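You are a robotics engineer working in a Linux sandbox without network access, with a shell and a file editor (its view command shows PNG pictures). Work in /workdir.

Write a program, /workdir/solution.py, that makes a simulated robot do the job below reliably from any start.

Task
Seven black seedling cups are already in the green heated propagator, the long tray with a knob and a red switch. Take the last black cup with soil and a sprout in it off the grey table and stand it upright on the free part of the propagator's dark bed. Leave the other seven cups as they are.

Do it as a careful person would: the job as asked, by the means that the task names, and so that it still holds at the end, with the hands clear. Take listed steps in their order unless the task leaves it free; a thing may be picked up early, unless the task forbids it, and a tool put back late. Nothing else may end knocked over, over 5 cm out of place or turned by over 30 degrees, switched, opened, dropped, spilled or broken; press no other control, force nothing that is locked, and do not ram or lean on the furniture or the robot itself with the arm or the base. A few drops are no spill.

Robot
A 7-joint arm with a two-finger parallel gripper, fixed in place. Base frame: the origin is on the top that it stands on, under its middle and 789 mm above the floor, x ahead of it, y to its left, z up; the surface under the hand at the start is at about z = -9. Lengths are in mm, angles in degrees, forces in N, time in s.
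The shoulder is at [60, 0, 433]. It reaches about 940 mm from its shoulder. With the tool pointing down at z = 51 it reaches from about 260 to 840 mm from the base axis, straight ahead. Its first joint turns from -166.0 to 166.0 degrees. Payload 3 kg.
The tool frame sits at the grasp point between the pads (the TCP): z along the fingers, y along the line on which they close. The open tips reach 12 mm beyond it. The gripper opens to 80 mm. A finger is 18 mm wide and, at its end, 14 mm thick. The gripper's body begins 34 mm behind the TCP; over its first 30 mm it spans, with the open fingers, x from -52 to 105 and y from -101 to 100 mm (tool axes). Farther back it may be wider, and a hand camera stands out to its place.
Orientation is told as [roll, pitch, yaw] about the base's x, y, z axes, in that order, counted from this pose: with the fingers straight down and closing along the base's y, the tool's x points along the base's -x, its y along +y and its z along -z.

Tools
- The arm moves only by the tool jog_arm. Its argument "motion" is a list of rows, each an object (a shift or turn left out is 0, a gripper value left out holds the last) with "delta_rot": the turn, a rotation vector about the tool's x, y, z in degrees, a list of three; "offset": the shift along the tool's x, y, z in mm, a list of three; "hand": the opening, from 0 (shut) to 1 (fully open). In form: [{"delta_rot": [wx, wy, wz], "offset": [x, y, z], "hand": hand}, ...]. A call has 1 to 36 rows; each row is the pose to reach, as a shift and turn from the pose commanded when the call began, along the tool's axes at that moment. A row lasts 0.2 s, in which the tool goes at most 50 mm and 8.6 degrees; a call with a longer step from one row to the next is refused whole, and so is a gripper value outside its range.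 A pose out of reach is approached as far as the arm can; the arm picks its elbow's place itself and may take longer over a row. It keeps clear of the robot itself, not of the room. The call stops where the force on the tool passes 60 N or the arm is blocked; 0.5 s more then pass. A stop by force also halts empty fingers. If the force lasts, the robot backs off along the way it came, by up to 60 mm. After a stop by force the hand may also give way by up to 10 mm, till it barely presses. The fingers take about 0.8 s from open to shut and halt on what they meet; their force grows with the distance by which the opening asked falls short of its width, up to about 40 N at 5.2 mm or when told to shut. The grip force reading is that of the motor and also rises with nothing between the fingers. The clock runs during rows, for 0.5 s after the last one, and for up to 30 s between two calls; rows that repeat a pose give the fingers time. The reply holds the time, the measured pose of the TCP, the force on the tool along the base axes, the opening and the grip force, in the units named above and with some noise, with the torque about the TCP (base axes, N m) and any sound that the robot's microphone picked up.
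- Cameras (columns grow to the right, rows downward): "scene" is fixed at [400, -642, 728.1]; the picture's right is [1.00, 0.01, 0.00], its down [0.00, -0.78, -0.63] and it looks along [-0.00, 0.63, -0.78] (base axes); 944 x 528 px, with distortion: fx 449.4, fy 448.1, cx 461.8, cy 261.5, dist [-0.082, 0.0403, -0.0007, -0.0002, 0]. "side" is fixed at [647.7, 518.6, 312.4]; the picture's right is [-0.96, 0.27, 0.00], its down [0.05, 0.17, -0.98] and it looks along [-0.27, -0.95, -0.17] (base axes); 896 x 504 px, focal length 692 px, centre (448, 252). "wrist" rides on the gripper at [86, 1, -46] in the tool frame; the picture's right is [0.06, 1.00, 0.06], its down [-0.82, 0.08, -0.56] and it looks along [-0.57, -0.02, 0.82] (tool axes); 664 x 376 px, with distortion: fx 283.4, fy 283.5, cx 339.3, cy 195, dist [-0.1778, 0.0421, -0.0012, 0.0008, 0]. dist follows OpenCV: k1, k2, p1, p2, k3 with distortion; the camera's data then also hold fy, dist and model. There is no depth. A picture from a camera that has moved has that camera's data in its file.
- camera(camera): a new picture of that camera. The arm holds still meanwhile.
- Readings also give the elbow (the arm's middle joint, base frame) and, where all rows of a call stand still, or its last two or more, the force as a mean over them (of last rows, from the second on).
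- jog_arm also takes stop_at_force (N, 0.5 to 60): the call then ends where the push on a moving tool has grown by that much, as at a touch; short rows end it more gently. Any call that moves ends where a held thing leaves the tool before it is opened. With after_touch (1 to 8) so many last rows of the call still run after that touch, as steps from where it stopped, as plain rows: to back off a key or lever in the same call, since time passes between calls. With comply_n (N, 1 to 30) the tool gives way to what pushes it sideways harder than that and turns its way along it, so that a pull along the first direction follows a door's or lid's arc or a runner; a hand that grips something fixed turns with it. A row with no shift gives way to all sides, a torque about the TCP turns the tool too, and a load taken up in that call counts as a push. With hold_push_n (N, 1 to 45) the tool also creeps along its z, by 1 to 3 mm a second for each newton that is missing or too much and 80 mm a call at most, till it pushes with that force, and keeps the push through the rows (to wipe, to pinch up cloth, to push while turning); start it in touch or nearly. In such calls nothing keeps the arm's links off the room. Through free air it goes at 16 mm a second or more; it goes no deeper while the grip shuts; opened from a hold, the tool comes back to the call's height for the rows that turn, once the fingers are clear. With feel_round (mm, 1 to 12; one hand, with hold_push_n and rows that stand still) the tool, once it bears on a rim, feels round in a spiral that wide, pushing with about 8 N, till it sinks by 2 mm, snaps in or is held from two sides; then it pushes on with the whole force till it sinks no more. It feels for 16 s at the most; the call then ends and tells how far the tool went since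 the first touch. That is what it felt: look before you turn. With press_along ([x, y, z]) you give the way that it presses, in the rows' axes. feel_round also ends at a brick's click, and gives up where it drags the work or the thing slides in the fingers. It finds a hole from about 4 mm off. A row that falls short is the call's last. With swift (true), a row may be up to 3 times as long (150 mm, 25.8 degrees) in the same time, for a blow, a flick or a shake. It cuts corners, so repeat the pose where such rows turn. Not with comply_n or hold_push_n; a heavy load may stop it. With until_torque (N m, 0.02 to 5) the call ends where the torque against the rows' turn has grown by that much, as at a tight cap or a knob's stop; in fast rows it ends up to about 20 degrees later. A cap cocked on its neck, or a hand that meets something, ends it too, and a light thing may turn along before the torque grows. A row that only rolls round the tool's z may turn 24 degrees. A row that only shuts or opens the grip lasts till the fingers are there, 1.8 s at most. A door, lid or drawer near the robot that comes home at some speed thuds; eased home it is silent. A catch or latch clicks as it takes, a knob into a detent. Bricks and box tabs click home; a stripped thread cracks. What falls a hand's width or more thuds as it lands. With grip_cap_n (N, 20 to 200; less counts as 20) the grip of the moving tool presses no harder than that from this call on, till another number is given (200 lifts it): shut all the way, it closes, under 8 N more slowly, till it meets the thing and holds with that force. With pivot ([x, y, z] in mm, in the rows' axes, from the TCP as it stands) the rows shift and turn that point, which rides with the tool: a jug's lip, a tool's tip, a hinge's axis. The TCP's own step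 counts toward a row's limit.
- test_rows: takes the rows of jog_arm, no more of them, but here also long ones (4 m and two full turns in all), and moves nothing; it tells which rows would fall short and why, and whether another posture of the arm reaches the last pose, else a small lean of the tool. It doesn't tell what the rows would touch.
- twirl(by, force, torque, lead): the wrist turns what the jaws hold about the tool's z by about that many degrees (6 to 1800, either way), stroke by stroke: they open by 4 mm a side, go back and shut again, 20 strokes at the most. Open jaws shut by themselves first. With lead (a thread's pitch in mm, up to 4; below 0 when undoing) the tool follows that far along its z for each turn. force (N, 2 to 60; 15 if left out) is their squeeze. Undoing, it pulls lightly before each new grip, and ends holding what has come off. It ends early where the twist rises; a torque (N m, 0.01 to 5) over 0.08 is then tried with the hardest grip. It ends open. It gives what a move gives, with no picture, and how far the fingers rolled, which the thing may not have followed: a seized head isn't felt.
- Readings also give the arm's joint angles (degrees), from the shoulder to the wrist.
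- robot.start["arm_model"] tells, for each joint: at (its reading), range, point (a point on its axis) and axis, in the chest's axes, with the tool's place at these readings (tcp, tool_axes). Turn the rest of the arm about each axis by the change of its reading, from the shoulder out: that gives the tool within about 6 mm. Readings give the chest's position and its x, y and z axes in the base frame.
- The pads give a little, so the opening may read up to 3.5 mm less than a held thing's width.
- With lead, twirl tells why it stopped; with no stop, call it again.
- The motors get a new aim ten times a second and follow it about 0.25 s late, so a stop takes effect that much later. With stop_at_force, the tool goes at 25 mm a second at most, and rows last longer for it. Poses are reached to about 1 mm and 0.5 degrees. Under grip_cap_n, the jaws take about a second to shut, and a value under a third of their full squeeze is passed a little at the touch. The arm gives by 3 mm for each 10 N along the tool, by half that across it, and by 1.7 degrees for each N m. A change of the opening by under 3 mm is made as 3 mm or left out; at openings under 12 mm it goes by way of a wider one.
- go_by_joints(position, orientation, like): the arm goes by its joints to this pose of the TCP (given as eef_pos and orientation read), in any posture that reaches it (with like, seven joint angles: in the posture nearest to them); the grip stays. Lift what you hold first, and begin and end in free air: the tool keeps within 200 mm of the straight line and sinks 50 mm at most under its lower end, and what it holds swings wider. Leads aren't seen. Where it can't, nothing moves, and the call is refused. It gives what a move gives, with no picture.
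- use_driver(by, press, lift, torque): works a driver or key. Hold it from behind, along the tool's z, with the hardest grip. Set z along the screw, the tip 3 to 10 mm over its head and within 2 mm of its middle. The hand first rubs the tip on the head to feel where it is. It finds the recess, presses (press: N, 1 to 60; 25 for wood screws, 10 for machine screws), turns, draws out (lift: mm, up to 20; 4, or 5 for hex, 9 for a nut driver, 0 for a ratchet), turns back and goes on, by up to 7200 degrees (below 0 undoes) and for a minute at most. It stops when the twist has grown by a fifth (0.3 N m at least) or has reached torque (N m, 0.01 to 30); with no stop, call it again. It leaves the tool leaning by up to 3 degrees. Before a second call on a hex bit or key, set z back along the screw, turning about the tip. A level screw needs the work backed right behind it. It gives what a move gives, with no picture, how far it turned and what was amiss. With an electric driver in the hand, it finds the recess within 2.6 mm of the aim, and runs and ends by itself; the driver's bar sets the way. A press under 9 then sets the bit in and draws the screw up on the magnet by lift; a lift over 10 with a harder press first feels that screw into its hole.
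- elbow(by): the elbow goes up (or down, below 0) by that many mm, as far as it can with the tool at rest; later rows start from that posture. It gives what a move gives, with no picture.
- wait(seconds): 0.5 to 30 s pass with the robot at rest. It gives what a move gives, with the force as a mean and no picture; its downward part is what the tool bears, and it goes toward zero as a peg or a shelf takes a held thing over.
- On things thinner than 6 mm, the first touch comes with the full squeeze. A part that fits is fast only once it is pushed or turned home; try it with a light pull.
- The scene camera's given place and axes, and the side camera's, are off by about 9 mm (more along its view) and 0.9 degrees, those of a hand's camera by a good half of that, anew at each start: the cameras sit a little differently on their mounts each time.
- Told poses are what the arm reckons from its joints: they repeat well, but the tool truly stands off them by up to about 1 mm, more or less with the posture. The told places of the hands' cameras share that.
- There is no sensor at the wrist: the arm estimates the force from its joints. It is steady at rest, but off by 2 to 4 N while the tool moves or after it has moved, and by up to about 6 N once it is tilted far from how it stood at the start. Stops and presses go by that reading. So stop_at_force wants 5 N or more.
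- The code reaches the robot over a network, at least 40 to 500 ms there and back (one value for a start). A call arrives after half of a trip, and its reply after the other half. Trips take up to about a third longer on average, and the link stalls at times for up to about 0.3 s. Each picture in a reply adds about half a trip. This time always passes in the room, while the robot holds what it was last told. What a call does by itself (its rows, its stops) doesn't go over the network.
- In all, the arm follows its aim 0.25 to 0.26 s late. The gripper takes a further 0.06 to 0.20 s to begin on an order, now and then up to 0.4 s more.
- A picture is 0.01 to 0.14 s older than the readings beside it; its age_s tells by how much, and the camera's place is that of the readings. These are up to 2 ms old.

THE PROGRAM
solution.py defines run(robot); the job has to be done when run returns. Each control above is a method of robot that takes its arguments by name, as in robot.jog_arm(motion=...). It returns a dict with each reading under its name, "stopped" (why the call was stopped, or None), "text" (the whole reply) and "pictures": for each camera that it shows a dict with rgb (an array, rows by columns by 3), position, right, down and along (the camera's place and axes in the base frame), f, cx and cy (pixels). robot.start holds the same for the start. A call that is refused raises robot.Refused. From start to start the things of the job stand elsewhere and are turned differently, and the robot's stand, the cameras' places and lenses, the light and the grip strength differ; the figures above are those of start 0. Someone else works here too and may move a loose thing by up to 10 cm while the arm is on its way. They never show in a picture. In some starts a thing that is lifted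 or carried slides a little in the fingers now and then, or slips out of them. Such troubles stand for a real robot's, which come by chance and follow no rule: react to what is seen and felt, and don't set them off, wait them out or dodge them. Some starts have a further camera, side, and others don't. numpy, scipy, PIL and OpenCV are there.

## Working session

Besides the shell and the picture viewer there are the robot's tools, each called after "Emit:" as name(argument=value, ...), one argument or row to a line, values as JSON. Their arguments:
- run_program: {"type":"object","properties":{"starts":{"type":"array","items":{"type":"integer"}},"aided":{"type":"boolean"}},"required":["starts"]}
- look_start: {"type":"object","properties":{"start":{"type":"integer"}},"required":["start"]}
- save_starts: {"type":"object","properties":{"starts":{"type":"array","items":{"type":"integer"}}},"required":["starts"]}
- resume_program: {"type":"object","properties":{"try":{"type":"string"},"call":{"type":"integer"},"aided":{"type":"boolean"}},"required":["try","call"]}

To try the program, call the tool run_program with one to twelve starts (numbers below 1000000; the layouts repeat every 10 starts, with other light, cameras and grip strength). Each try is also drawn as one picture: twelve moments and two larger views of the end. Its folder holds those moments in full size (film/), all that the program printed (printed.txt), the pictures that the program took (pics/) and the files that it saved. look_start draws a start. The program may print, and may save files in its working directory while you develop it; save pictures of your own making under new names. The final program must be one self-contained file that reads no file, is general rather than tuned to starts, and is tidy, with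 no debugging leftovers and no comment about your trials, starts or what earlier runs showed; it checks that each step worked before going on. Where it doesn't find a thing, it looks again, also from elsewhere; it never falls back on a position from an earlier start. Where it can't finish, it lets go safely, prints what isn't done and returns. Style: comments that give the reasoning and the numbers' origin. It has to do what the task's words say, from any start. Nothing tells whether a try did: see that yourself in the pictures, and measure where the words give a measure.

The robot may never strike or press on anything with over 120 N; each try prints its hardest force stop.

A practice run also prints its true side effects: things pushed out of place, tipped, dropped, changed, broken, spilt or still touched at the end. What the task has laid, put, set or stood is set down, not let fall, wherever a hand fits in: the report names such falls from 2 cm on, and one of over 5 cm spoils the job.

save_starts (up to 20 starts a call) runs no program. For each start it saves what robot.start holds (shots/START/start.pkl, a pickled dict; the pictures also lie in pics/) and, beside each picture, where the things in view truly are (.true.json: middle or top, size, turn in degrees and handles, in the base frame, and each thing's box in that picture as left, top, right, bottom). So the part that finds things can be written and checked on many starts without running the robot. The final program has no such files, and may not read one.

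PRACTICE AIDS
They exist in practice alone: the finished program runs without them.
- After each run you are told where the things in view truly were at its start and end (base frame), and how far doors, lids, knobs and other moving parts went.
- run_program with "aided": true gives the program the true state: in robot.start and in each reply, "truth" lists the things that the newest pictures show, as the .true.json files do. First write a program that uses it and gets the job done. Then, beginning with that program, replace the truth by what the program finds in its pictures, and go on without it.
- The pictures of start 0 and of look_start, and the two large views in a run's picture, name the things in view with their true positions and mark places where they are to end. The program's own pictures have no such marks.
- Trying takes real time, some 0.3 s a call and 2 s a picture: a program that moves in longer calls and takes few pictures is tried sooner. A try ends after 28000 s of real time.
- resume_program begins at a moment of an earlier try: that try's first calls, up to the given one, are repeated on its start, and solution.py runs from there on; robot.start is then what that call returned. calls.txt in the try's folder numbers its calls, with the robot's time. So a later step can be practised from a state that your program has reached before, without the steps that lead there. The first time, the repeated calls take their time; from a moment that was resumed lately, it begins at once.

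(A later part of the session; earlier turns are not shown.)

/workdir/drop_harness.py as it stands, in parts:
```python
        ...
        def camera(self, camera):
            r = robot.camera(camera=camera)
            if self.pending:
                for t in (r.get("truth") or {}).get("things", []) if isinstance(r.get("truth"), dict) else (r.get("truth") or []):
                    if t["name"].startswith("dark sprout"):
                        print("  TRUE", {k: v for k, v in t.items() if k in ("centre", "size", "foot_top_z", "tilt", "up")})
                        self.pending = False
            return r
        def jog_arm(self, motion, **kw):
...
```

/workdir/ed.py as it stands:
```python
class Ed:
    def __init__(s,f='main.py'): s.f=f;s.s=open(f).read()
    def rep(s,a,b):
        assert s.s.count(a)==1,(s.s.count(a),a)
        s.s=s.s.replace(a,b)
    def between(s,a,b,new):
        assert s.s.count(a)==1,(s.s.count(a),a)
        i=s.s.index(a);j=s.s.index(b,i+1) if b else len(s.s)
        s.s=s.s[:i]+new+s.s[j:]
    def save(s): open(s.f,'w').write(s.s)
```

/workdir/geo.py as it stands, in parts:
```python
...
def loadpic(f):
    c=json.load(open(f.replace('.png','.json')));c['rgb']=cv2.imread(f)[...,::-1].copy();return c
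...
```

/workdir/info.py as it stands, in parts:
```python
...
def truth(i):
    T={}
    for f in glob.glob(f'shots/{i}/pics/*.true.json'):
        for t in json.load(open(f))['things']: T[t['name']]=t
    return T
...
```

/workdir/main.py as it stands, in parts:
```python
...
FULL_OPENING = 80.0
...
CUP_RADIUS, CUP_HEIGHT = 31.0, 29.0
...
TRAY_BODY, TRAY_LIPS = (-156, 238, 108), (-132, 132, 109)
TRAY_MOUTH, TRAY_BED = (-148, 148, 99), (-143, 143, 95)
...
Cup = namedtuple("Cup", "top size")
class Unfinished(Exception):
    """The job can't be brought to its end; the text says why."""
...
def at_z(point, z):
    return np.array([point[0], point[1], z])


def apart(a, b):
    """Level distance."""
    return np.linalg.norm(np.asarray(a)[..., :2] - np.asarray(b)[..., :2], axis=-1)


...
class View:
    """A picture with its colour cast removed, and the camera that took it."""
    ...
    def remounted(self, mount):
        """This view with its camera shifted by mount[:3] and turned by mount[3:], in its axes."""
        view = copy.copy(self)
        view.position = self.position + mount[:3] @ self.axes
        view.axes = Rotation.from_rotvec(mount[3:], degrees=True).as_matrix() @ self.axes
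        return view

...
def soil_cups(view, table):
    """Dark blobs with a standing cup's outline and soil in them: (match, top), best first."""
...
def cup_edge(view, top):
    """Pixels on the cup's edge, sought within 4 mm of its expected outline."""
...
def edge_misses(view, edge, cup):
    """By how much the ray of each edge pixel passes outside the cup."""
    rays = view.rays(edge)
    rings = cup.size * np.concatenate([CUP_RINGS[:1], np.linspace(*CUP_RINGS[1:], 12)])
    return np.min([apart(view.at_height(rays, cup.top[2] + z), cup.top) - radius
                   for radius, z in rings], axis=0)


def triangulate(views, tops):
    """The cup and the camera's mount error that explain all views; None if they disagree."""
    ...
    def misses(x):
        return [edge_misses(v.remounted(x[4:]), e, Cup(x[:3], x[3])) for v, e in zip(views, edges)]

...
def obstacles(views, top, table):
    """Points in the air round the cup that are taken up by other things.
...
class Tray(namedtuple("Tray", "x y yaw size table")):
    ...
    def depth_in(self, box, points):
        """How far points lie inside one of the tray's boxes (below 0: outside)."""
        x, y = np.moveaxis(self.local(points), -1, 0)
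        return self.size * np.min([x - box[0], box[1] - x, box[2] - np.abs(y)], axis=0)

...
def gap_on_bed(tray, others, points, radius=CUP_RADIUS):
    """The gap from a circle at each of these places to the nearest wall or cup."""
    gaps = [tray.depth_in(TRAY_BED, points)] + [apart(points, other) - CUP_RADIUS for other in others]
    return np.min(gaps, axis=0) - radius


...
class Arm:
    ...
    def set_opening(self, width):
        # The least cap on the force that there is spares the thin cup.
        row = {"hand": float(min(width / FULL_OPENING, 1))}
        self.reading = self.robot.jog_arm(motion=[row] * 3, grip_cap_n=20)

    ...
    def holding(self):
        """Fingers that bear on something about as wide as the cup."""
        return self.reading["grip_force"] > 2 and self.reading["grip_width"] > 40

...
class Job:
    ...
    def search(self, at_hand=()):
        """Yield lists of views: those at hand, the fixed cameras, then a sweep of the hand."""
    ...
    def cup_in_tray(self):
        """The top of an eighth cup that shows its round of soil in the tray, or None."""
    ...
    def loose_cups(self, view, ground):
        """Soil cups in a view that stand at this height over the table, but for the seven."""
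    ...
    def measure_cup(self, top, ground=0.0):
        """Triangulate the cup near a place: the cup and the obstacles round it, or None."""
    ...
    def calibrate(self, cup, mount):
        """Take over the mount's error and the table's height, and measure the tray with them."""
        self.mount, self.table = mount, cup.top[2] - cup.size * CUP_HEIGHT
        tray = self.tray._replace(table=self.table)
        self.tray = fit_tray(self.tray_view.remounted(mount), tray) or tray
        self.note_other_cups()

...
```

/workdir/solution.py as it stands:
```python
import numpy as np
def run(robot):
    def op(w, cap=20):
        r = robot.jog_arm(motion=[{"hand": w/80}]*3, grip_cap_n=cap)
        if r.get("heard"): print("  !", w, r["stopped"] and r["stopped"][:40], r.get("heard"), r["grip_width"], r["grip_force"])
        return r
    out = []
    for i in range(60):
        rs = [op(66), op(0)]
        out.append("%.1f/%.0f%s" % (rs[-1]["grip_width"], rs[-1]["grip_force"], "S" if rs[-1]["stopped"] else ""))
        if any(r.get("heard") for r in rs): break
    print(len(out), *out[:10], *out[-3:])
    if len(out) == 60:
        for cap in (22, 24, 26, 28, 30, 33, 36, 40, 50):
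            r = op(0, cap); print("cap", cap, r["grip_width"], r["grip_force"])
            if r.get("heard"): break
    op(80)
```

Emit:
resume_program(
  try="019_start144",
  call=25,
)

```text
start 144: the program ran to its end; ended at 51 s after 3 calls; force stops 0; side effects: cup broken; the hand isn't clear of cup; picture: runs/025_start144/film.png
truly, at the start (base frame, mm): dark sprout seedling cup middle [97.0, -315.0, 12.0], turned -8.0 degrees; propagator bed top [196.0, 471.0, 20.0], turned -87.0 degrees; desk fan vanes middle [536.0, 341.0, 188.0], turned to 0.0 degrees (shut 0.0, open 180.0); desk fan speed dial middle [527.0, 336.0, 45.0], turned to 0.0 degrees (shut 0.0, open 120.0); desk fan middle [581.0, 368.0, 141.0], turned -59.0 degrees; thermostat dial middle [194.0, 271.0, 55.0], turned to 0.0 degrees (shut 0.0, open 270.0); seedling cup middle [252.0, 449.0, 34.0], turned -87.0 degrees; heated propagator middle [198.0, 431.0, 25.0], turned -87.0 degrees; cabbage drawer middle [642.0, 192.0, 91.0], slid to 0.0 (shut 0.0, open 83.0); propagator switch middle [132.0, 267.0, 51.0], turned to -12.0 degrees (shut -12.0, open 12.0); seedling cup middle [249.0, 514.0, 34.0], turned -87.0 degrees; seedling cup middle [195.0, 481.0, 34.0], turned -87.0 degrees; kale drawer middle [642.0, 192.0, 26.0], slid to 0.0 (shut 0.0, open 83.0); radish drawer middle [647.0, 94.0, 91.0], slid to 0.0 (shut 0.0, open 83.0); seedling cup middle [245.0, 579.0, 34.0], turned -87.0 degrees; seedling cup middle [192.0, 546.0, 34.0], turned -87.0 degrees
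truly, at the end (base frame, mm): dark sprout seedling cup middle [98.0, -316.0, 12.0], turned -9.0 degrees; propagator bed top [196.0, 471.0, 20.0], turned -87.0 degrees; bean seed jar middle [-73.0, -266.0, 47.0], turned 35.0 degrees; damp paper towel middle [278.0, -359.0, -2.0], its own corners [[217.0, -308.0, -2.0], [238.0, -434.0, -1.0], [338.0, -414.0, -1.0], [317.0, -285.0, -2.0]], 100% lying open; jar lid middle [-73.0, -266.0, 92.0], turned 35.0 degrees; pea seed jar middle [2.0, -487.0, 47.0], turned 18.0 degrees; portion cup middle [174.0, -505.0, 12.0], turned -132.0 degrees; jar lid middle [2.0, -487.0, 92.0], turned 18.0 degrees; portion cup middle [169.0, -599.0, 12.0], turned -48.0 degrees; seed packet middle [250.0, 14.0, 1.0], its own corners [[215.0, 67.0, -1.0], [191.0, -14.0, 0.0], [283.0, -39.0, 3.0], [315.0, 38.0, 3.0]], 100% lying open; portion cup middle [202.0, -684.0, 12.0], turned -32.0 degrees; tweezers middle [484.0, -346.0, 2.0], turned 99.0 degrees; tweezer arm middle [494.0, -336.0, 2.0], turned to -0.0 degrees (shut 0.0, open 8.0); sprouts plant label middle [528.0, -313.0, -2.0], turned -89.0 degrees
truly, parts that move: desk fan vanes turns from 0 (shut) to 180 (open) degrees: 0 at the start, 0 to 0 on the way, 0 at the end; desk fan speed dial turns from 0 (shut) to 120 (open) degrees: 0 at the start, 0 to 0 on the way, 0 at the end; thermostat dial turns from 0 (shut) to 270 (open) degrees: 0 at the start, 0 to 0 on the way, 0 at the end; cabbage drawer slides from 0 (shut) to 83 (open) mm: 0 at the start, 0 to 0 on the way, 0 at the end; propagator switch turns from -12 (shut) to 12 (open) degrees: -12 at the start, -12 to -12 on the way, -12 at the end; kale drawer slides from 0 (shut) to 83 (open) mm: 0 at the start, 0 to 0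 on the way, 0 at the end; radish drawer slides from 0 (shut) to 83 (open) mm: 0 at the start, 0 to 0 on the way, 0 at the end; tweezer arm turns from 0 (shut) to 8 (open) degrees: -0 at the start, -0 to -0 on the way, -0 at the end
  ! 0 None crack 53.6 17.3
1 53.6/17 53.6/17
```

```bash
cd /workdir && cat > gx.py <<'EOF'
import numpy as np
def run(robot):
    def op(w):
        return robot.jog_arm(motion=[{"hand": w/80}]*ROWS, grip_cap_n=CAP)
    op(66)
    for seq, n in SEQS:
        out = []
        for i in range(n):
            rs = [op(w) for w in seq]
            out.append((rs[-1]["grip_width"], rs[-1]["grip_force"], sum(bool(r["stopped"]) for r in rs)))
            if any(r.get("heard") for r in rs):
                print("CRACK", [(r.get("heard"), r["grip_width"], r["grip_force"]) for r in rs]); break
        print(seq, len(out), np.min(out, 0)[:2], np.max(out, 0)[:2], "stops", np.sum(out, 0)[2])
        if any(r.get("heard") for r in rs): break
    op(80)
EOF
(echo 'CAP=200; ROWS=3; SEQS=[((w+3.5,w),25) for w in (61,60.5,60,59.5,59,58.5,58)]'; cat gx.py) > solution.py
```

```text
(no output)
```

Emit:
resume_program(
  try="019_start144",
  call=25,
)

```text
start 144: the program ran to its end; ended at 458 s after 352 calls; force stops 0; side effects: the hand isn't clear of cup; picture: runs/026_start144/film.png
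truly, at the start (base frame, mm): dark sprout seedling cup middle [97.0, -315.0, 12.0], turned -8.0 degrees; propagator bed top [196.0, 471.0, 20.0], turned -87.0 degrees; desk fan vanes middle [536.0, 341.0, 188.0], turned to 0.0 degrees (shut 0.0, open 180.0); desk fan speed dial middle [527.0, 336.0, 45.0], turned to 0.0 degrees (shut 0.0, open 120.0); desk fan middle [581.0, 368.0, 141.0], turned -59.0 degrees; thermostat dial middle [194.0, 271.0, 55.0], turned to 0.0 degrees (shut 0.0, open 270.0); seedling cup middle [252.0, 449.0, 34.0], turned -87.0 degrees; heated propagator middle [198.0, 431.0, 25.0], turned -87.0 degrees; cabbage drawer middle [642.0, 192.0, 91.0], slid to 0.0 (shut 0.0, open 83.0); propagator switch middle [132.0, 267.0, 51.0], turned to -12.0 degrees (shut -12.0, open 12.0); seedling cup middle [249.0, 514.0, 34.0], turned -87.0 degrees; seedling cup middle [195.0, 481.0, 34.0], turned -87.0 degrees; kale drawer middle [642.0, 192.0, 26.0], slid to 0.0 (shut 0.0, open 83.0); radish drawer middle [647.0, 94.0, 91.0], slid to 0.0 (shut 0.0, open 83.0); seedling cup middle [245.0, 579.0, 34.0], turned -87.0 degrees; seedling cup middle [192.0, 546.0, 34.0], turned -87.0 degrees
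truly, at the end (base frame, mm): dark sprout seedling cup middle [98.0, -315.0, 12.0], turned -10.0 degrees; propagator bed top [196.0, 471.0, 20.0], turned -87.0 degrees; bean seed jar middle [-73.0, -266.0, 47.0], turned 35.0 degrees; damp paper towel middle [278.0, -359.0, -2.0], its own corners [[217.0, -308.0, -2.0], [238.0, -434.0, -1.0], [338.0, -414.0, -1.0], [317.0, -285.0, -2.0]], 100% lying open; jar lid middle [-73.0, -266.0, 92.0], turned 35.0 degrees; pea seed jar middle [2.0, -487.0, 47.0], turned 18.0 degrees; portion cup middle [174.0, -505.0, 12.0], turned -132.0 degrees; jar lid middle [2.0, -487.0, 92.0], turned 18.0 degrees; portion cup middle [169.0, -599.0, 12.0], turned -48.0 degrees; seed packet middle [250.0, 14.0, 1.0], its own corners [[215.0, 67.0, -1.0], [191.0, -14.0, 0.0], [283.0, -39.0, 3.0], [315.0, 38.0, 3.0]], 100% lying open; portion cup middle [202.0, -684.0, 12.0], turned -32.0 degrees; tweezers middle [484.0, -346.0, 2.0], turned 99.0 degrees; tweezer arm middle [494.0, -336.0, 2.0], turned to -0.0 degrees (shut 0.0, open 8.0); sprouts plant label middle [528.0, -313.0, -2.0], turned -89.0 degrees
truly, parts that move: desk fan vanes turns from 0 (shut) to 180 (open) degrees: 0 at the start, 0 to 0 on the way, 0 at the end; desk fan speed dial turns from 0 (shut) to 120 (open) degrees: 0 at the start, 0 to 0 on the way, 0 at the end; thermostat dial turns from 0 (shut) to 270 (open) degrees: 0 at the start, 0 to 0 on the way, 0 at the end; cabbage drawer slides from 0 (shut) to 83 (open) mm: 0 at the start, 0 to 0 on the way, 0 at the end; propagator switch turns from -12 (shut) to 12 (open) degrees: -12 at the start, -12 to -12 on the way, -12 at the end; kale drawer slides from 0 (shut) to 83 (open) mm: 0 at the start, 0 to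 0 on the way, 0 at the end; radish drawer slides from 0 (shut) to 83 (open) mm: 0 at the start, 0 to 0 on the way, 0 at the end; tweezer arm turns from 0 (shut) to 8 (open) degrees: -0 at the start, -0 to -0 on the way, -0 at the end
(64.5, 61) 25 [61.2  0. ] [61.4  1.2] stops 0.0
(64.0, 60.5) 25 [60.4  0. ] [60.4  0.2] stops 0.0
(63.5, 60) 25 [60.4  0. ] [60.4  0.2] stops 0.0
(63.0, 59.5) 25 [59.5  0. ] [59.5  0.5] stops 0.0
(62.5, 59) 25 [58.5  0. ] [59.5  0.2] stops 0.0
(62.0, 58.5) 25 [58.5  0. ] [58.7  0.2] stops 0.0
(61.5, 58) 25 [57.8  0. ] [58.5  1.6] stops 0.0
```

```bash
cd /workdir && cat > solution.py <<'EOF'
import numpy as np, cv2
def run(robot):
    tiles = []
    def op(*ws, cap=200, pic=True):
        out = []
        for w in ws:
            r = robot.jog_arm(motion=[{"hand": w/80}]*3, grip_cap_n=cap)
            out.append("%g:%.1f/%.1f%s%s" % (w, r["grip_width"], r["grip_force"], "S" if r["stopped"] else "", " CRACK" if r.get("heard") else ""))
        r = robot.wait(seconds=3)
        print(*out, "later %.1f/%.1f" % (r["grip_width"], r["grip_force"]))
        if pic:
            im = robot.camera(camera="wrist")["pictures"]["wrist"]["rgb"][200:376, 190:470]
            im = (255 * (im / 255.) ** 0.5).astype(np.uint8).copy()
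            cv2.putText(im, out[-1], (70, 14), 0, 0.45, (255, 0, 0)); tiles.append(im)
    op(66)
    op(63, 59.5)
    op(63, 59.5, 63, 59.5, 63, 59.5, 63, 59.5)
    op(66, 60)
    op(66, 60, 66, 60, pic=False)
    op(62, 58.5, 62, 58.5, 62, 58.5)
    op(61, 57.5, 61, 57.5, 61, 57.5)
    op(60, 56.5, 60, 56.5, 60, 56.5)
    op(60)
    op(66)
    op(80, pic=False)
    robot.jog_arm(motion=[{"offset": [0, 0, -40]}])
    op(66, 60, 66, 60, 66, 59, 66, 58, 66, 57, 66, 56, 63, 59.5, pic=False)
    op(66, 60, 66, 60, 66, 59, 66, 58, 66, 57, 66, 56, 63, 59.5, pic=False, cap=20)
    cv2.imwrite("tiles.png", cv2.resize(np.vstack([np.hstack(tiles[i:i+3]) for i in (0, 3, 6)]), None, fx=1.5, fy=1.5)[..., ::-1])
EOF
```

```text
(no output)
```

Emit:
resume_program(
  try="019_start144",
  call=25,
)

```text
start 144: the program ran to its end; ended at 179 s after 89 calls; force stops 0; side effects: cup broken; picture: runs/027_start144/film.png
truly, at the start (base frame, mm): dark sprout seedling cup middle [97.0, -315.0, 12.0], turned -8.0 degrees; propagator bed top [196.0, 471.0, 20.0], turned -87.0 degrees; desk fan vanes middle [536.0, 341.0, 188.0], turned to 0.0 degrees (shut 0.0, open 180.0); desk fan speed dial middle [527.0, 336.0, 45.0], turned to 0.0 degrees (shut 0.0, open 120.0); desk fan middle [581.0, 368.0, 141.0], turned -59.0 degrees; thermostat dial middle [194.0, 271.0, 55.0], turned to 0.0 degrees (shut 0.0, open 270.0); seedling cup middle [252.0, 449.0, 34.0], turned -87.0 degrees; heated propagator middle [198.0, 431.0, 25.0], turned -87.0 degrees; cabbage drawer middle [642.0, 192.0, 91.0], slid to 0.0 (shut 0.0, open 83.0); propagator switch middle [132.0, 267.0, 51.0], turned to -12.0 degrees (shut -12.0, open 12.0); seedling cup middle [249.0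, 514.0, 34.0], turned -87.0 degrees; seedling cup middle [195.0, 481.0, 34.0], turned -87.0 degrees; kale drawer middle [642.0, 192.0, 26.0], slid to 0.0 (shut 0.0, open 83.0); radish drawer middle [647.0, 94.0, 91.0], slid to 0.0 (shut 0.0, open 83.0); seedling cup middle [245.0, 579.0, 34.0], turned -87.0 degrees; seedling cup middle [192.0, 546.0, 34.0], turned -87.0 degrees
truly, at the end (base frame, mm): dark sprout seedling cup middle [97.0, -315.0, 12.0], turned -10.0 degrees; propagator bed top [196.0, 471.0, 20.0], turned -87.0 degrees; soaked seed middle [266.0, -316.0, 0.0], turned -137.0 degrees; soaked seed middle [270.0, -343.0, 0.0], turned -87.0 degrees; bean seed jar middle [-73.0, -266.0, 47.0], turned 35.0 degrees; jar lid middle [-73.0, -266.0, 92.0], turned 35.0 degrees; pea seed jar middle [2.0, -487.0, 47.0], turned 18.0 degrees; jar lid middle [2.0, -487.0, 92.0], turned 18.0 degrees; damp paper towel middle [278.0, -359.0, -2.0], its own corners [[217.0, -308.0, -2.0], [238.0, -434.0, -1.0], [338.0, -414.0, -1.0], [317.0, -285.0, -2.0]], 100% lying open; portion cup middle [174.0, -505.0, 12.0], turned -132.0 degrees; soaked seed middle [293.0, -357.0, 0.0], turned -35.0 degrees; portion cup middle [169.0, -599.0, 12.0], turned -48.0 degrees; portion cup middle [202.0, -684.0, 12.0], turned -32.0 degrees; seed packet middle [250.0, 14.0, 1.0], its own corners [[215.0, 67.0, -1.0], [191.0, -14.0, 0.0], [283.0, -39.0, 3.0], [315.0, 38.0, 3.0]], 100% lying open; tweezers middle [484.0, -346.0, 2.0], turned 99.0 degrees; tweezer arm middle [494.0, -336.0, 2.0], turned to -0.0 degrees (shut 0.0, open 8.0)
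truly, parts that move: desk fan vanes turns from 0 (shut) to 180 (open) degrees: 0 at the start, 0 to 0 on the way, 0 at the end; desk fan speed dial turns from 0 (shut) to 120 (open) degrees: 0 at the start, 0 to 0 on the way, 0 at the end; thermostat dial turns from 0 (shut) to 270 (open) degrees: 0 at the start, 0 to 0 on the way, 0 at the end; cabbage drawer slides from 0 (shut) to 83 (open) mm: 0 at the start, 0 to 0 on the way, 0 at the end; propagator switch turns from -12 (shut) to 12 (open) degrees: -12 at the start, -12 to -12 on the way, -12 at the end; kale drawer slides from 0 (shut) to 83 (open) mm: 0 at the start, 0 to 0 on the way, 0 at the end; radish drawer slides from 0 (shut) to 83 (open) mm: 0 at the start, 0 to 0 on the way, 0 at the end; tweezer arm turns from 0 (shut) to 8 (open) degrees: -0 at the start, -0 to -0 on the way, -0 at the end
66:65.9/0.0 later 65.9/0.1
63:63.1/0.0 59.5:59.5/4.9S later 59.5/6.4
63:62.5/0.0 59.5:59.3/6.7S 63:63.1/0.1 59.5:60.0/3.8 63:63.1/0.1 59.5:59.5/0.3S CRACK 63:62.7/0.1 59.5:59.7/0.1 later 59.7/0.1
66:65.7/0.1 60:59.7/0.1 later 59.7/0.1
66:65.7/0.0 60:59.7/0.0 66:65.7/0.0 60:59.7/0.0 later 59.7/0.0
62:62.7/0.1 58.5:58.7/0.2 62:61.8/0.0 58.5:58.7/0.1 62:61.8/0.0 58.5:58.7/0.0 later 58.7/0.1
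61:61.8/0.1 57.5:57.8/0.1 61:60.6/0.1 57.5:57.8/0.1 61:60.6/0.0 57.5:57.8/0.1 later 57.8/0.1
60:60.6/0.0 56.5:56.4/0.0 60:60.4/0.1 56.5:56.4/0.0 60:60.4/0.1 56.5:56.4/0.1 later 56.4/0.0
60:60.4/0.1 later 60.4/0.1
66:66.3/0.0 later 66.3/0.1
80:80.0/0.1 later 80.0/0.0
66:65.9/0.1 60:60.0/0.1 66:65.9/0.0 60:60.0/0.0 66:65.9/0.0 59:59.1/0.1 66:65.9/0.0 58:58.0/0.1 66:65.9/0.0 57:57.0/0.0 66:65.9/0.1 56:56.0/0.1 63:63.1/0.1 59.5:60.0/0.1 later 60.0/0.0
66:65.9/0.1 60:59.1/0.0 66:65.9/0.1 60:59.9/0.1 66:65.9/0.1 59:58.9/0.1 66:65.9/0.1 58:58.0/0.1 66:65.9/0.0 57:57.0/0.1 66:65.9/0.0 56:54.9/0.0 63:63.1/0.0 59.5:60.0/0.0 later 60.0/0.0
```

View /workdir/runs/027_start144/tiles.png

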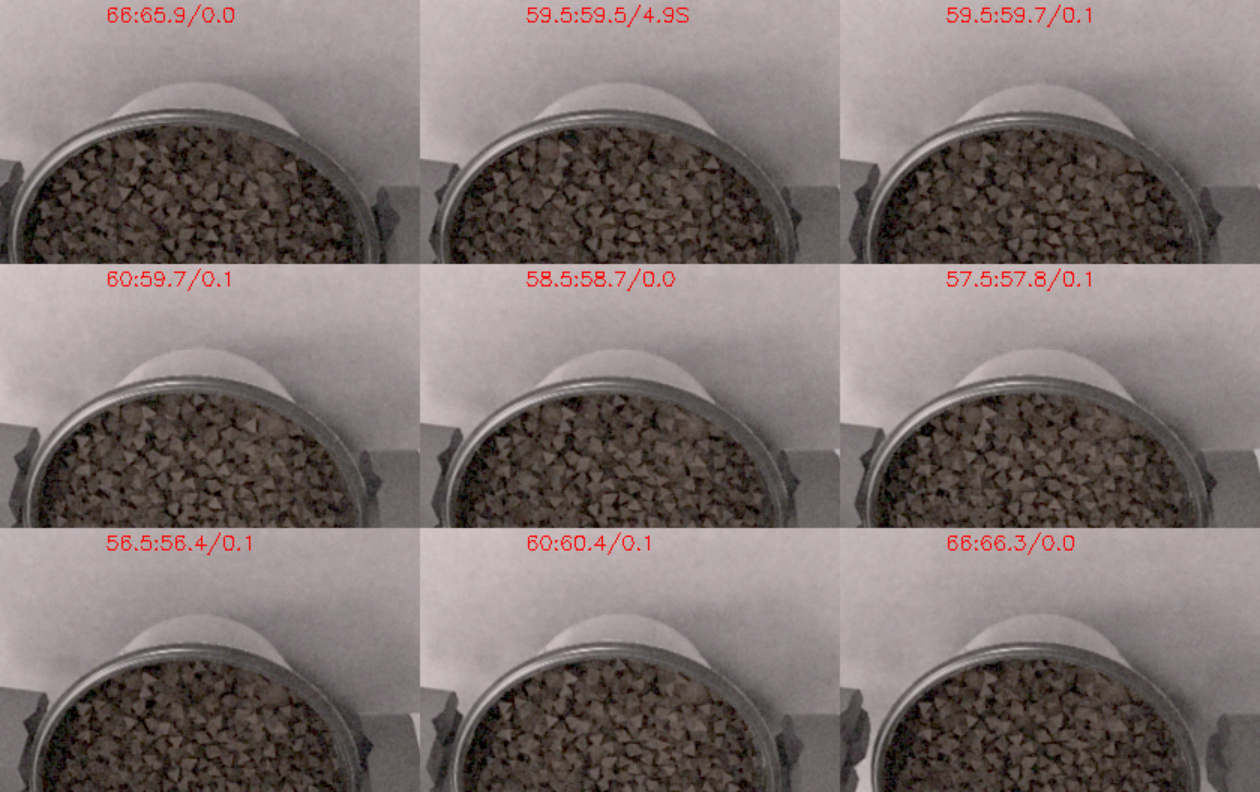

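```bash
cd /workdir && sed -i 's/"stops", np.sum(out, 0)\[2\])/"stops", np.sum(out, 0)[2], *["%.0f" % o[1] for o in out[:40]])/' gx.py && (echo 'CAP=20; ROWS=3; SEQS=[((66,w),40) for w in (55,54,53,52,51)]'; cat gx.py) > solution.py
```

```text
(no output)
```

Emit:
resume_program(
  try="019_start144",
  call=25,
)

```text
start 144: the program ran to its end; ended at 447 s after 246 calls; force stops 0; side effects: cup broken; the hand isn't clear of cup; picture: runs/028_start144/film.png
truly, at the start (base frame, mm): dark sprout seedling cup middle [97.0, -315.0, 12.0], turned -8.0 degrees; propagator bed top [196.0, 471.0, 20.0], turned -87.0 degrees; desk fan vanes middle [536.0, 341.0, 188.0], turned to 0.0 degrees (shut 0.0, open 180.0); desk fan speed dial middle [527.0, 336.0, 45.0], turned to 0.0 degrees (shut 0.0, open 120.0); desk fan middle [581.0, 368.0, 141.0], turned -59.0 degrees; thermostat dial middle [194.0, 271.0, 55.0], turned to 0.0 degrees (shut 0.0, open 270.0); seedling cup middle [252.0, 449.0, 34.0], turned -87.0 degrees; heated propagator middle [198.0, 431.0, 25.0], turned -87.0 degrees; cabbage drawer middle [642.0, 192.0, 91.0], slid to 0.0 (shut 0.0, open 83.0); propagator switch middle [132.0, 267.0, 51.0], turned to -12.0 degrees (shut -12.0, open 12.0); seedling cup middle [249.0, 514.0, 34.0], turned -87.0 degrees; seedling cup middle [195.0, 481.0, 34.0], turned -87.0 degrees; kale drawer middle [642.0, 192.0, 26.0], slid to 0.0 (shut 0.0, open 83.0); radish drawer middle [647.0, 94.0, 91.0], slid to 0.0 (shut 0.0, open 83.0); seedling cup middle [245.0, 579.0, 34.0], turned -87.0 degrees; seedling cup middle [192.0, 546.0, 34.0], turned -87.0 degrees
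truly, at the end (base frame, mm): dark sprout seedling cup middle [98.0, -317.0, 12.0], turned -12.0 degrees; propagator bed top [196.0, 471.0, 20.0], turned -87.0 degrees; bean seed jar middle [-73.0, -266.0, 47.0], turned 35.0 degrees; damp paper towel middle [278.0, -359.0, -2.0], its own corners [[217.0, -308.0, -2.0], [238.0, -434.0, -1.0], [338.0, -414.0, -1.0], [317.0, -285.0, -2.0]], 100% lying open; jar lid middle [-73.0, -266.0, 92.0], turned 35.0 degrees; pea seed jar middle [2.0, -487.0, 47.0], turned 18.0 degrees; portion cup middle [174.0, -505.0, 12.0], turned -132.0 degrees; jar lid middle [2.0, -487.0, 92.0], turned 18.0 degrees; portion cup middle [169.0, -599.0, 12.0], turned -48.0 degrees; seed packet middle [250.0, 14.0, 1.0], its own corners [[215.0, 67.0, -1.0], [191.0, -14.0, 0.0], [283.0, -39.0, 3.0], [315.0, 38.0, 3.0]], 100% lying open; portion cup middle [202.0, -684.0, 12.0], turned -32.0 degrees; tweezers middle [484.0, -346.0, 2.0], turned 99.0 degrees; tweezer arm middle [494.0, -336.0, 2.0], turned to -0.0 degrees (shut 0.0, open 8.0); sprouts plant label middle [528.0, -313.0, -2.0], turned -89.0 degrees
truly, parts that move: desk fan vanes turns from 0 (shut) to 180 (open) degrees: 0 at the start, 0 to 0 on the way, 0 at the end; desk fan speed dial turns from 0 (shut) to 120 (open) degrees: 0 at the start, 0 to 0 on the way, 0 at the end; thermostat dial turns from 0 (shut) to 270 (open) degrees: 0 at the start, 0 to 0 on the way, 0 at the end; cabbage drawer slides from 0 (shut) to 83 (open) mm: 0 at the start, 0 to 0 on the way, 0 at the end; propagator switch turns from -12 (shut) to 12 (open) degrees: -12 at the start, -12 to -12 on the way, -12 at the end; kale drawer slides from 0 (shut) to 83 (open) mm: 0 at the start, 0 to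 0 on the way, 0 at the end; radish drawer slides from 0 (shut) to 83 (open) mm: 0 at the start, 0 to 0 on the way, 0 at the end; tweezer arm turns from 0 (shut) to 8 (open) degrees: -0 at the start, -0 to -0 on the way, -0 at the end
(66, 55) 40 [56.2 10.1] [56.6 14.1] stops 0.0 14 12 12 12 13 12 12 12 13 13 12 13 13 12 13 13 13 13 12 12 12 11 10 10 10 11 11 10 10 11 10 12 12 12 11 11 11 11 11 11
(66, 54) 40 [55.3 12.2] [55.9 14.6] stops 0.0 13 13 13 13 13 13 13 13 13 14 13 14 14 13 12 13 13 14 13 13 13 13 13 13 13 13 13 14 13 13 15 14 14 14 14 13 12 13 13 13
(66, 53) 40 [54.3 10.4] [54.7 13.8] stops 0.0 14 13 13 13 13 13 13 13 13 13 13 13 13 13 13 13 13 13 13 14 12 13 11 12 14 13 13 10 13 13 13 12 12 13 12 12 12 12 12 13
CRACK [(None, 65.7, 0.1), ('crack', 53.6, 15.0)]
(66, 52) 2 [53.6 15. ] [53.8 15.4] stops 0.0 15 15
```

```bash
cd /workdir && cat geo.py | head -30; cat info.py; cat > t11.py <<'EOF'
import glob, json, os, sys, numpy as np
import main as M
from geo import loadpic
from info import truth
print(set(tuple(t["size"]) for i in range(60) for t in (truth(i).values() if isinstance(truth(i), dict) else truth(i)) if t["name"].startswith("dark sprout")))
EOF
python3 t11.py; ls runs | grep -E "^01[2-9]" | tr '\n' ' '; ls runs/019_start142/pics | grep png | head -12
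```

```text
import numpy as np,cv2,json
from scipy.spatial.transform import Rotation as Rot
def proj(c,P):
    P=np.asarray(P,float);M=np.array([c['right'],c['down'],c['along']])
    q=(P-np.array(c['position']))@M.T
    x=q[...,0]/q[...,2];y=q[...,1]/q[...,2]
    k1,k2,p1,p2,k3=c.get('dist',[0]*5)
    r=x*x+y*y;g=1+k1*r+k2*r*r+k3*r**3
    xd=x*g+2*p1*x*y+p2*(r+2*x*x);yd=y*g+p1*(r+2*y*y)+2*p2*x*y
    uv=np.stack([c['f']*xd+c['cx'],c.get('fy',c['f'])*yd+c['cy']],-1)
    uv[q[...,2]<1]=-1e4
    return uv
def loadpic(f):
    c=json.load(open(f.replace('.png','.json')));c['rgb']=cv2.imread(f)[...,::-1].copy();return c
def ortho(c,x0,x1,y0,y1,z,s=1):
    X,Y=np.meshgrid(np.arange(x0,x1,s),np.arange(y1,y0,-s))
    uv=proj(c,np.stack([X,Y,X*0+z],-1)).astype(np.float32)
    return cv2.remap(c['rgb'],uv[...,0],uv[...,1],cv2.INTER_LINEAR)
import pickle,json,sys,glob,numpy as np
def truth(i):
    T={}
    for f in glob.glob(f'shots/{i}/pics/*.true.json'):
        for t in json.load(open(f))['things']: T[t['name']]=t
    return T
def load(i): return pickle.load(open(f'shots/{i}/start.pkl','rb'))
if __name__=='__main__':
  for i in map(int,sys.argv[1:]):
    s=load(i);T=truth(i)
    c=T.get('dark sprout seedling cup');b=T.get('propagator bed')
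    print(i,'eef',s['eef_pos'],s['orientation'],'j',s['joint angles'][0],s['joint angles'][6],'chest',s['chest position'][2],len(s['pictures']))
    print('   cup',c and (c['centre'],c['size'],c['foot_top_z'],round(np.hypot(*c['centre'][:2]))),'bed',b and (b['top'],b['size'],b['yaw'],round(np.hypot(*b['top'][:2]))))
{(62.0, 62.0, 29.0)}
012_start10 012_start112 012_start113 012_start114 012_start115 012_start116 012_start119 012_start21 013_start120 013_start121 013_start125 013_start127 014_start120 014_start125 014_start131 014_start136 014_start137 014_start138 015_start120 016_start120 017_start139 017_start145 017_start147 018_start139 018_start145 018_start147 019_start140 019_start142 019_start144 019_start146 000_scene.png
000_side.png
000_wrist.png
004_wrist.png
005_scene.png
006_side.png
009_wrist.png
011_wrist.png
014_wrist.png
016_wrist.png
019_wrist.png
025_wrist.png
```

```bash
cd /workdir && cat > t11.py <<'EOF'
import glob, re, sys, io, contextlib, numpy as np, cv2
import main as M
from geo import loadpic
from multiprocessing import Pool
def views_of(d):
    m = re.search(r"^cup \[(.*?)\]", open(d + "/printed.txt").read(), re.M)
    top = np.array(m.group(1).split(), float) + [0, 0, 14.5]
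    fs = sorted(glob.glob(d + "/pics/*.png"))
    k = max(i for i, f in enumerate(fs[:9]) if "wrist" not in f)
    vs = [M.View(loadpic(f)) for f in fs[k + 1:k + 6]]
    tops = [min((t for _, t in M.soil_cups(v, -5)), key=lambda t: M.apart(t, top)) for v in vs]
    return vs, tops
def one(d):
    try:
        vs, tops = views_of(d)
    except Exception as e:
        return d + " skip"
    with contextlib.redirect_stdout(io.StringIO()):
        fit = M.triangulate(vs, tops)
    if not fit: return d + " none"
    cup, mount = fit
    ms = [M.edge_misses(v.remounted(mount), M.cup_edge(v, t), cup) for v, t in zip(vs, tops)]
    return "%s %s %.3f abs %s signed %s" % (d[5:], (cup.top - [0, 0, 14.5]).round(1), cup.size, np.round([np.median(abs(m)) for m in ms], 2), np.round([np.median(m) for m in ms], 1))
if __name__ == "__main__":
    ds = sorted(sum((glob.glob("runs/" + p) for p in sys.argv[1:]), []))
    print(*Pool(4).map(one, ds), sep="\n")
EOF
python3 t11.py '012*' '013*' '014*' '019*'
```

```text
012_start10 [  19.2 -311.5    7. ] 1.000 abs [0.38 0.64 0.22 0.32 0.1 ] signed [-0.4 -0.5  0.1  0.3  0.1]
runs/012_start112 none
012_start113 [391.4 229.6   9.6] 0.999 abs [0.53 0.16 0.17 0.37 0.23] signed [-0.4 -0.1  0.1 -0.   0.2]
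012_start114 [  97.3 -314.5   12.7] 0.989 abs [0.23 0.88 0.61 0.31 0.28] signed [-0.1 -0.9 -0.1  0.3  0.3]
012_start115 [393.  222.6  13. ] 0.986 abs [0.55 0.31 0.3  0.44 0.36] signed [-0.5 -0.1  0.3 -0.3  0.4]
012_start116 [330.7 149.3   9.3] 1.006 abs [0.66 0.67 0.18 0.36 0.23] signed [-0.5 -0.7  0.2  0.3  0.2]
012_start119 [477.   36.7   9.9] 0.996 abs [0.48 0.12 0.24 0.42 0.28] signed [-0.3 -0.1  0.2 -0.2  0.3]
runs/012_start21 skip
013_start120 [  18.2 -311.6    9.6] 0.985 abs [0.26 0.69 0.36 0.26 0.1 ] signed [-0.1 -0.6  0.3  0.3 -0. ]
runs/013_start121 skip
013_start125 [393.5 221.7  14. ] 0.982 abs [0.48 0.26 0.23 0.61 0.18] signed [-0.2  0.1  0.1 -0.3  0.2]
013_start127 [236.6 357.4  10.2] 0.996 abs [0.34 0.32 0.3  0.22 0.22] signed [-0.2 -0.3  0.2  0.2  0. ]
014_start120 [  18.3 -311.6    5.6] 0.986 abs [0.3  0.82 0.3  0.29 0.25] signed [-0.3 -0.8  0.2  0.3  0.2]
014_start125 [393.7 221.8  13. ] 0.989 abs [0.31 0.17 0.23 0.32 0.51] signed [-0.1 -0.1  0.   0.3 -0.1]
014_start131 [308.7 201.5  11.5] 1.003 abs [0.27 0.33 0.22 0.2  0.14] signed [-0.2 -0.3  0.2  0.1  0.1]
014_start136 [330.5 148.9  10.9] 0.980 abs [0.55 0.19 0.5  0.36 0.38] signed [-0.4 -0.2 -0.   0.4  0.3]
014_start137 [236.1 355.9   8.9] 0.991 abs [0.38 0.31 0.31 0.13 0.23] signed [-0.4 -0.3  0.3  0.1  0.2]
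014_start138 [297.9 186.    5.9] 1.007 abs [0.5  0.27 0.18 0.34 0.29] signed [-0.3 -0.3  0.2  0.2  0.2]
019_start140 [  18.7 -312.2    4.7] 0.990 abs [0.46 0.66 0.31 0.22 0.31] signed [-0.4 -0.4  0.3  0.1  0.2]
019_start142 [307.9 118.9  12.8] 0.987 abs [1.   0.22 0.23 0.23 0.41] signed [-1.  -0.2  0.2  0.1  0.4]
019_start144 [  97.8 -315.2   12.2] 1.002 abs [0.19 0.29 0.38 0.25 0.18] signed [-0.1 -0.2  0.1  0.2  0. ]
019_start146 [330.3 148.6  10.8] 0.991 abs [0.35 0.16 0.37 0.47 0.61] signed [-0.2 -0.   0.1  0.5 -0.4]
```

```bash
cd /workdir && cp main.py v4.py && cat > e21.py <<'EOF'
from ed import Ed
e=Ed()
e.rep("""SQUEEZE = 6.0           # asking this much under the cup's width gives 10 to 15 N
""","""# The thin rim gives by up to 6 mm as the jaws meet it, and it cracks once it is 9 mm narrower.
# An opening between the two keeps the pads on it, with 10 to 18 N.
SQUEEZE = 7.3
""")
e.between("    worst = max(np.median(np.abs(m)) for m in misses(x))","        return None\n    return Cup(x[:3], x[3]), x[4:]",
"""    # Blur moves an edge by up to 0.8 pixels; more than that is another place or another thing.
    worst = max(np.median(np.abs(m)) * v.focal[0] / np.linalg.norm(x[:3] - v.position)
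                for v, m in zip(views, misses(x)))
    print("tri", round(worst, 2), np.abs(x[4:] / spread).max().round(1))
    if worst > 1.3 or abs(x[3] - 1) > 0.12 or np.abs(x[4:] / spread).max() > 5:
""")
e.rep("or np.hypot(*fit.x) > 3:","or np.hypot(*fit.x) > 4:")
e.between("    def grip(self, width):","    def holding(self):",'''    def grip(self, width):
        """Close lightly on a cup this wide; False, with open jaws, if it isn't between them."""
        self.set_opening(width + 4)         # so that the jaws meet it slowly
        self.set_opening(width - SQUEEZE)
        if "crack" in str(self.reading.get("heard")):
            print("The cup was heard to crack in the grip.")
        if self.reading["grip_force"] < 4:
            self.set_opening(width - SQUEEZE - 3)       # the jaws' least step
        if self.holding() and self.reading["grip_width"] < width + 2:
            return True
        self.set_opening(FULL_OPENING)
        return False

''')
e.rep("""                return arm.grip(2 * CUP_RADIUS * cup.size)
""","""                # Within the measure's own error of 2 to 3 %, the nominal size is the better guess.
                return arm.grip(2 * CUP_RADIUS * (cup.size if abs(cup.size - 1) > 0.03 else 1))
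""")
e.between("    def loose_cups(self, view, ground):","    def viewpoints",'''    def loose_cups(self, view):
        """The soil cups in a view that stand outside the tray."""
        return [(match, top) for match, top in soil_cups(view, self.table)
                if self.tray.depth_in(TRAY_BODY, top) < -15]

''')
e.rep("def measure_cup(self, top, ground=0.0):","def measure_cup(self, top):")
e.rep("self.loose_cups(view, ground) if","self.loose_cups(view) if")
e.rep("self.loose_cups(view, 0)]","self.loose_cups(view)]")
e.rep("""                    if not ground:
                        self.calibrate(cup, mount)
""","""                    self.calibrate(cup, mount)
""")
e.rep("obstacles(pair, cup.top, self.table + ground)","obstacles(pair, cup.top, self.table)")
e.between("        if self.tray.depth_in(TRAY_MOUTH, cup.top) > 0:","        for grasp in sorted(grasps, key=cost):","")
e.between("            near, ground = self.arm.point, 0.0","        raise Unfinished(\"the cup couldn't be brought","""            near = at_z(self.arm.point, self.table + CUP_HEIGHT)
            top = self.cup_in_tray() if self.tray.depth_in(TRAY_BODY, near) > -60 else None
            if top is not None:
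                # Soil up means upright, unless it leans on something. The soil's round gives
                # its place to 6 mm.
                if gap_on_bed(self.tray, self.others, top) < -6:
                    raise Unfinished("it leans on the wall or on another cup")
                return
            found = self.measure_cup(near)
""")
e.save()
EOF
python3 e21.py && grep -n "ground" main.py; python3 t11.py '012_start112'; cat runs/012_start112/printed.txt; ls runs/012_start112/pics | grep png | tr '\n' ' '
cat > grip_harness.py <<'EOF'

_grip = Arm.grip
def grip(self, width):
    out = []
    for i in range(30):
        self.set_opening(width + 4); self.set_opening(width - SQUEEZE); r = self.reading
        out.append((r["grip_width"], r["grip_force"], bool(r["stopped"])))
        if r.get("heard"):
            print("CRACK at", i); break
    print("grips", out[0], np.min(out, 0), np.max(out, 0), np.sum(out, 0)[2])
    return _grip(self, width)
Arm.grip = grip
EOF
cat main.py grip_harness.py > solution.py
```

```text
012_start112 [305.8 119.5  12.8] 1.008 abs [1.02 0.37 0.32 0.53 0.25] signed [-0.9 -0.3  0.3 -0.1  0.3]
cup [305.7 119.1  25.4] 1.006 tray [781.06, 517.11, 231.88, 1.01, -3.74] 0 1614
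58.1 16.5 [ 34.  37.  -4. 152.  14.  16. -10.]
over [-0.4 -2.4 -0.1] 58.1 16.3
down False -0.3 801 [ 84. -12.]
end 8 [[717. 456.  48.]]
The cup stands on the propagator's bed.
000_scene.png 000_side.png 000_wrist.png 004_wrist.png 005_scene.png 006_side.png 009_wrist.png 011_wrist.png 014_wrist.png 017_wrist.png 022_wrist.png 031_wrist.png 043_wrist.png 
```

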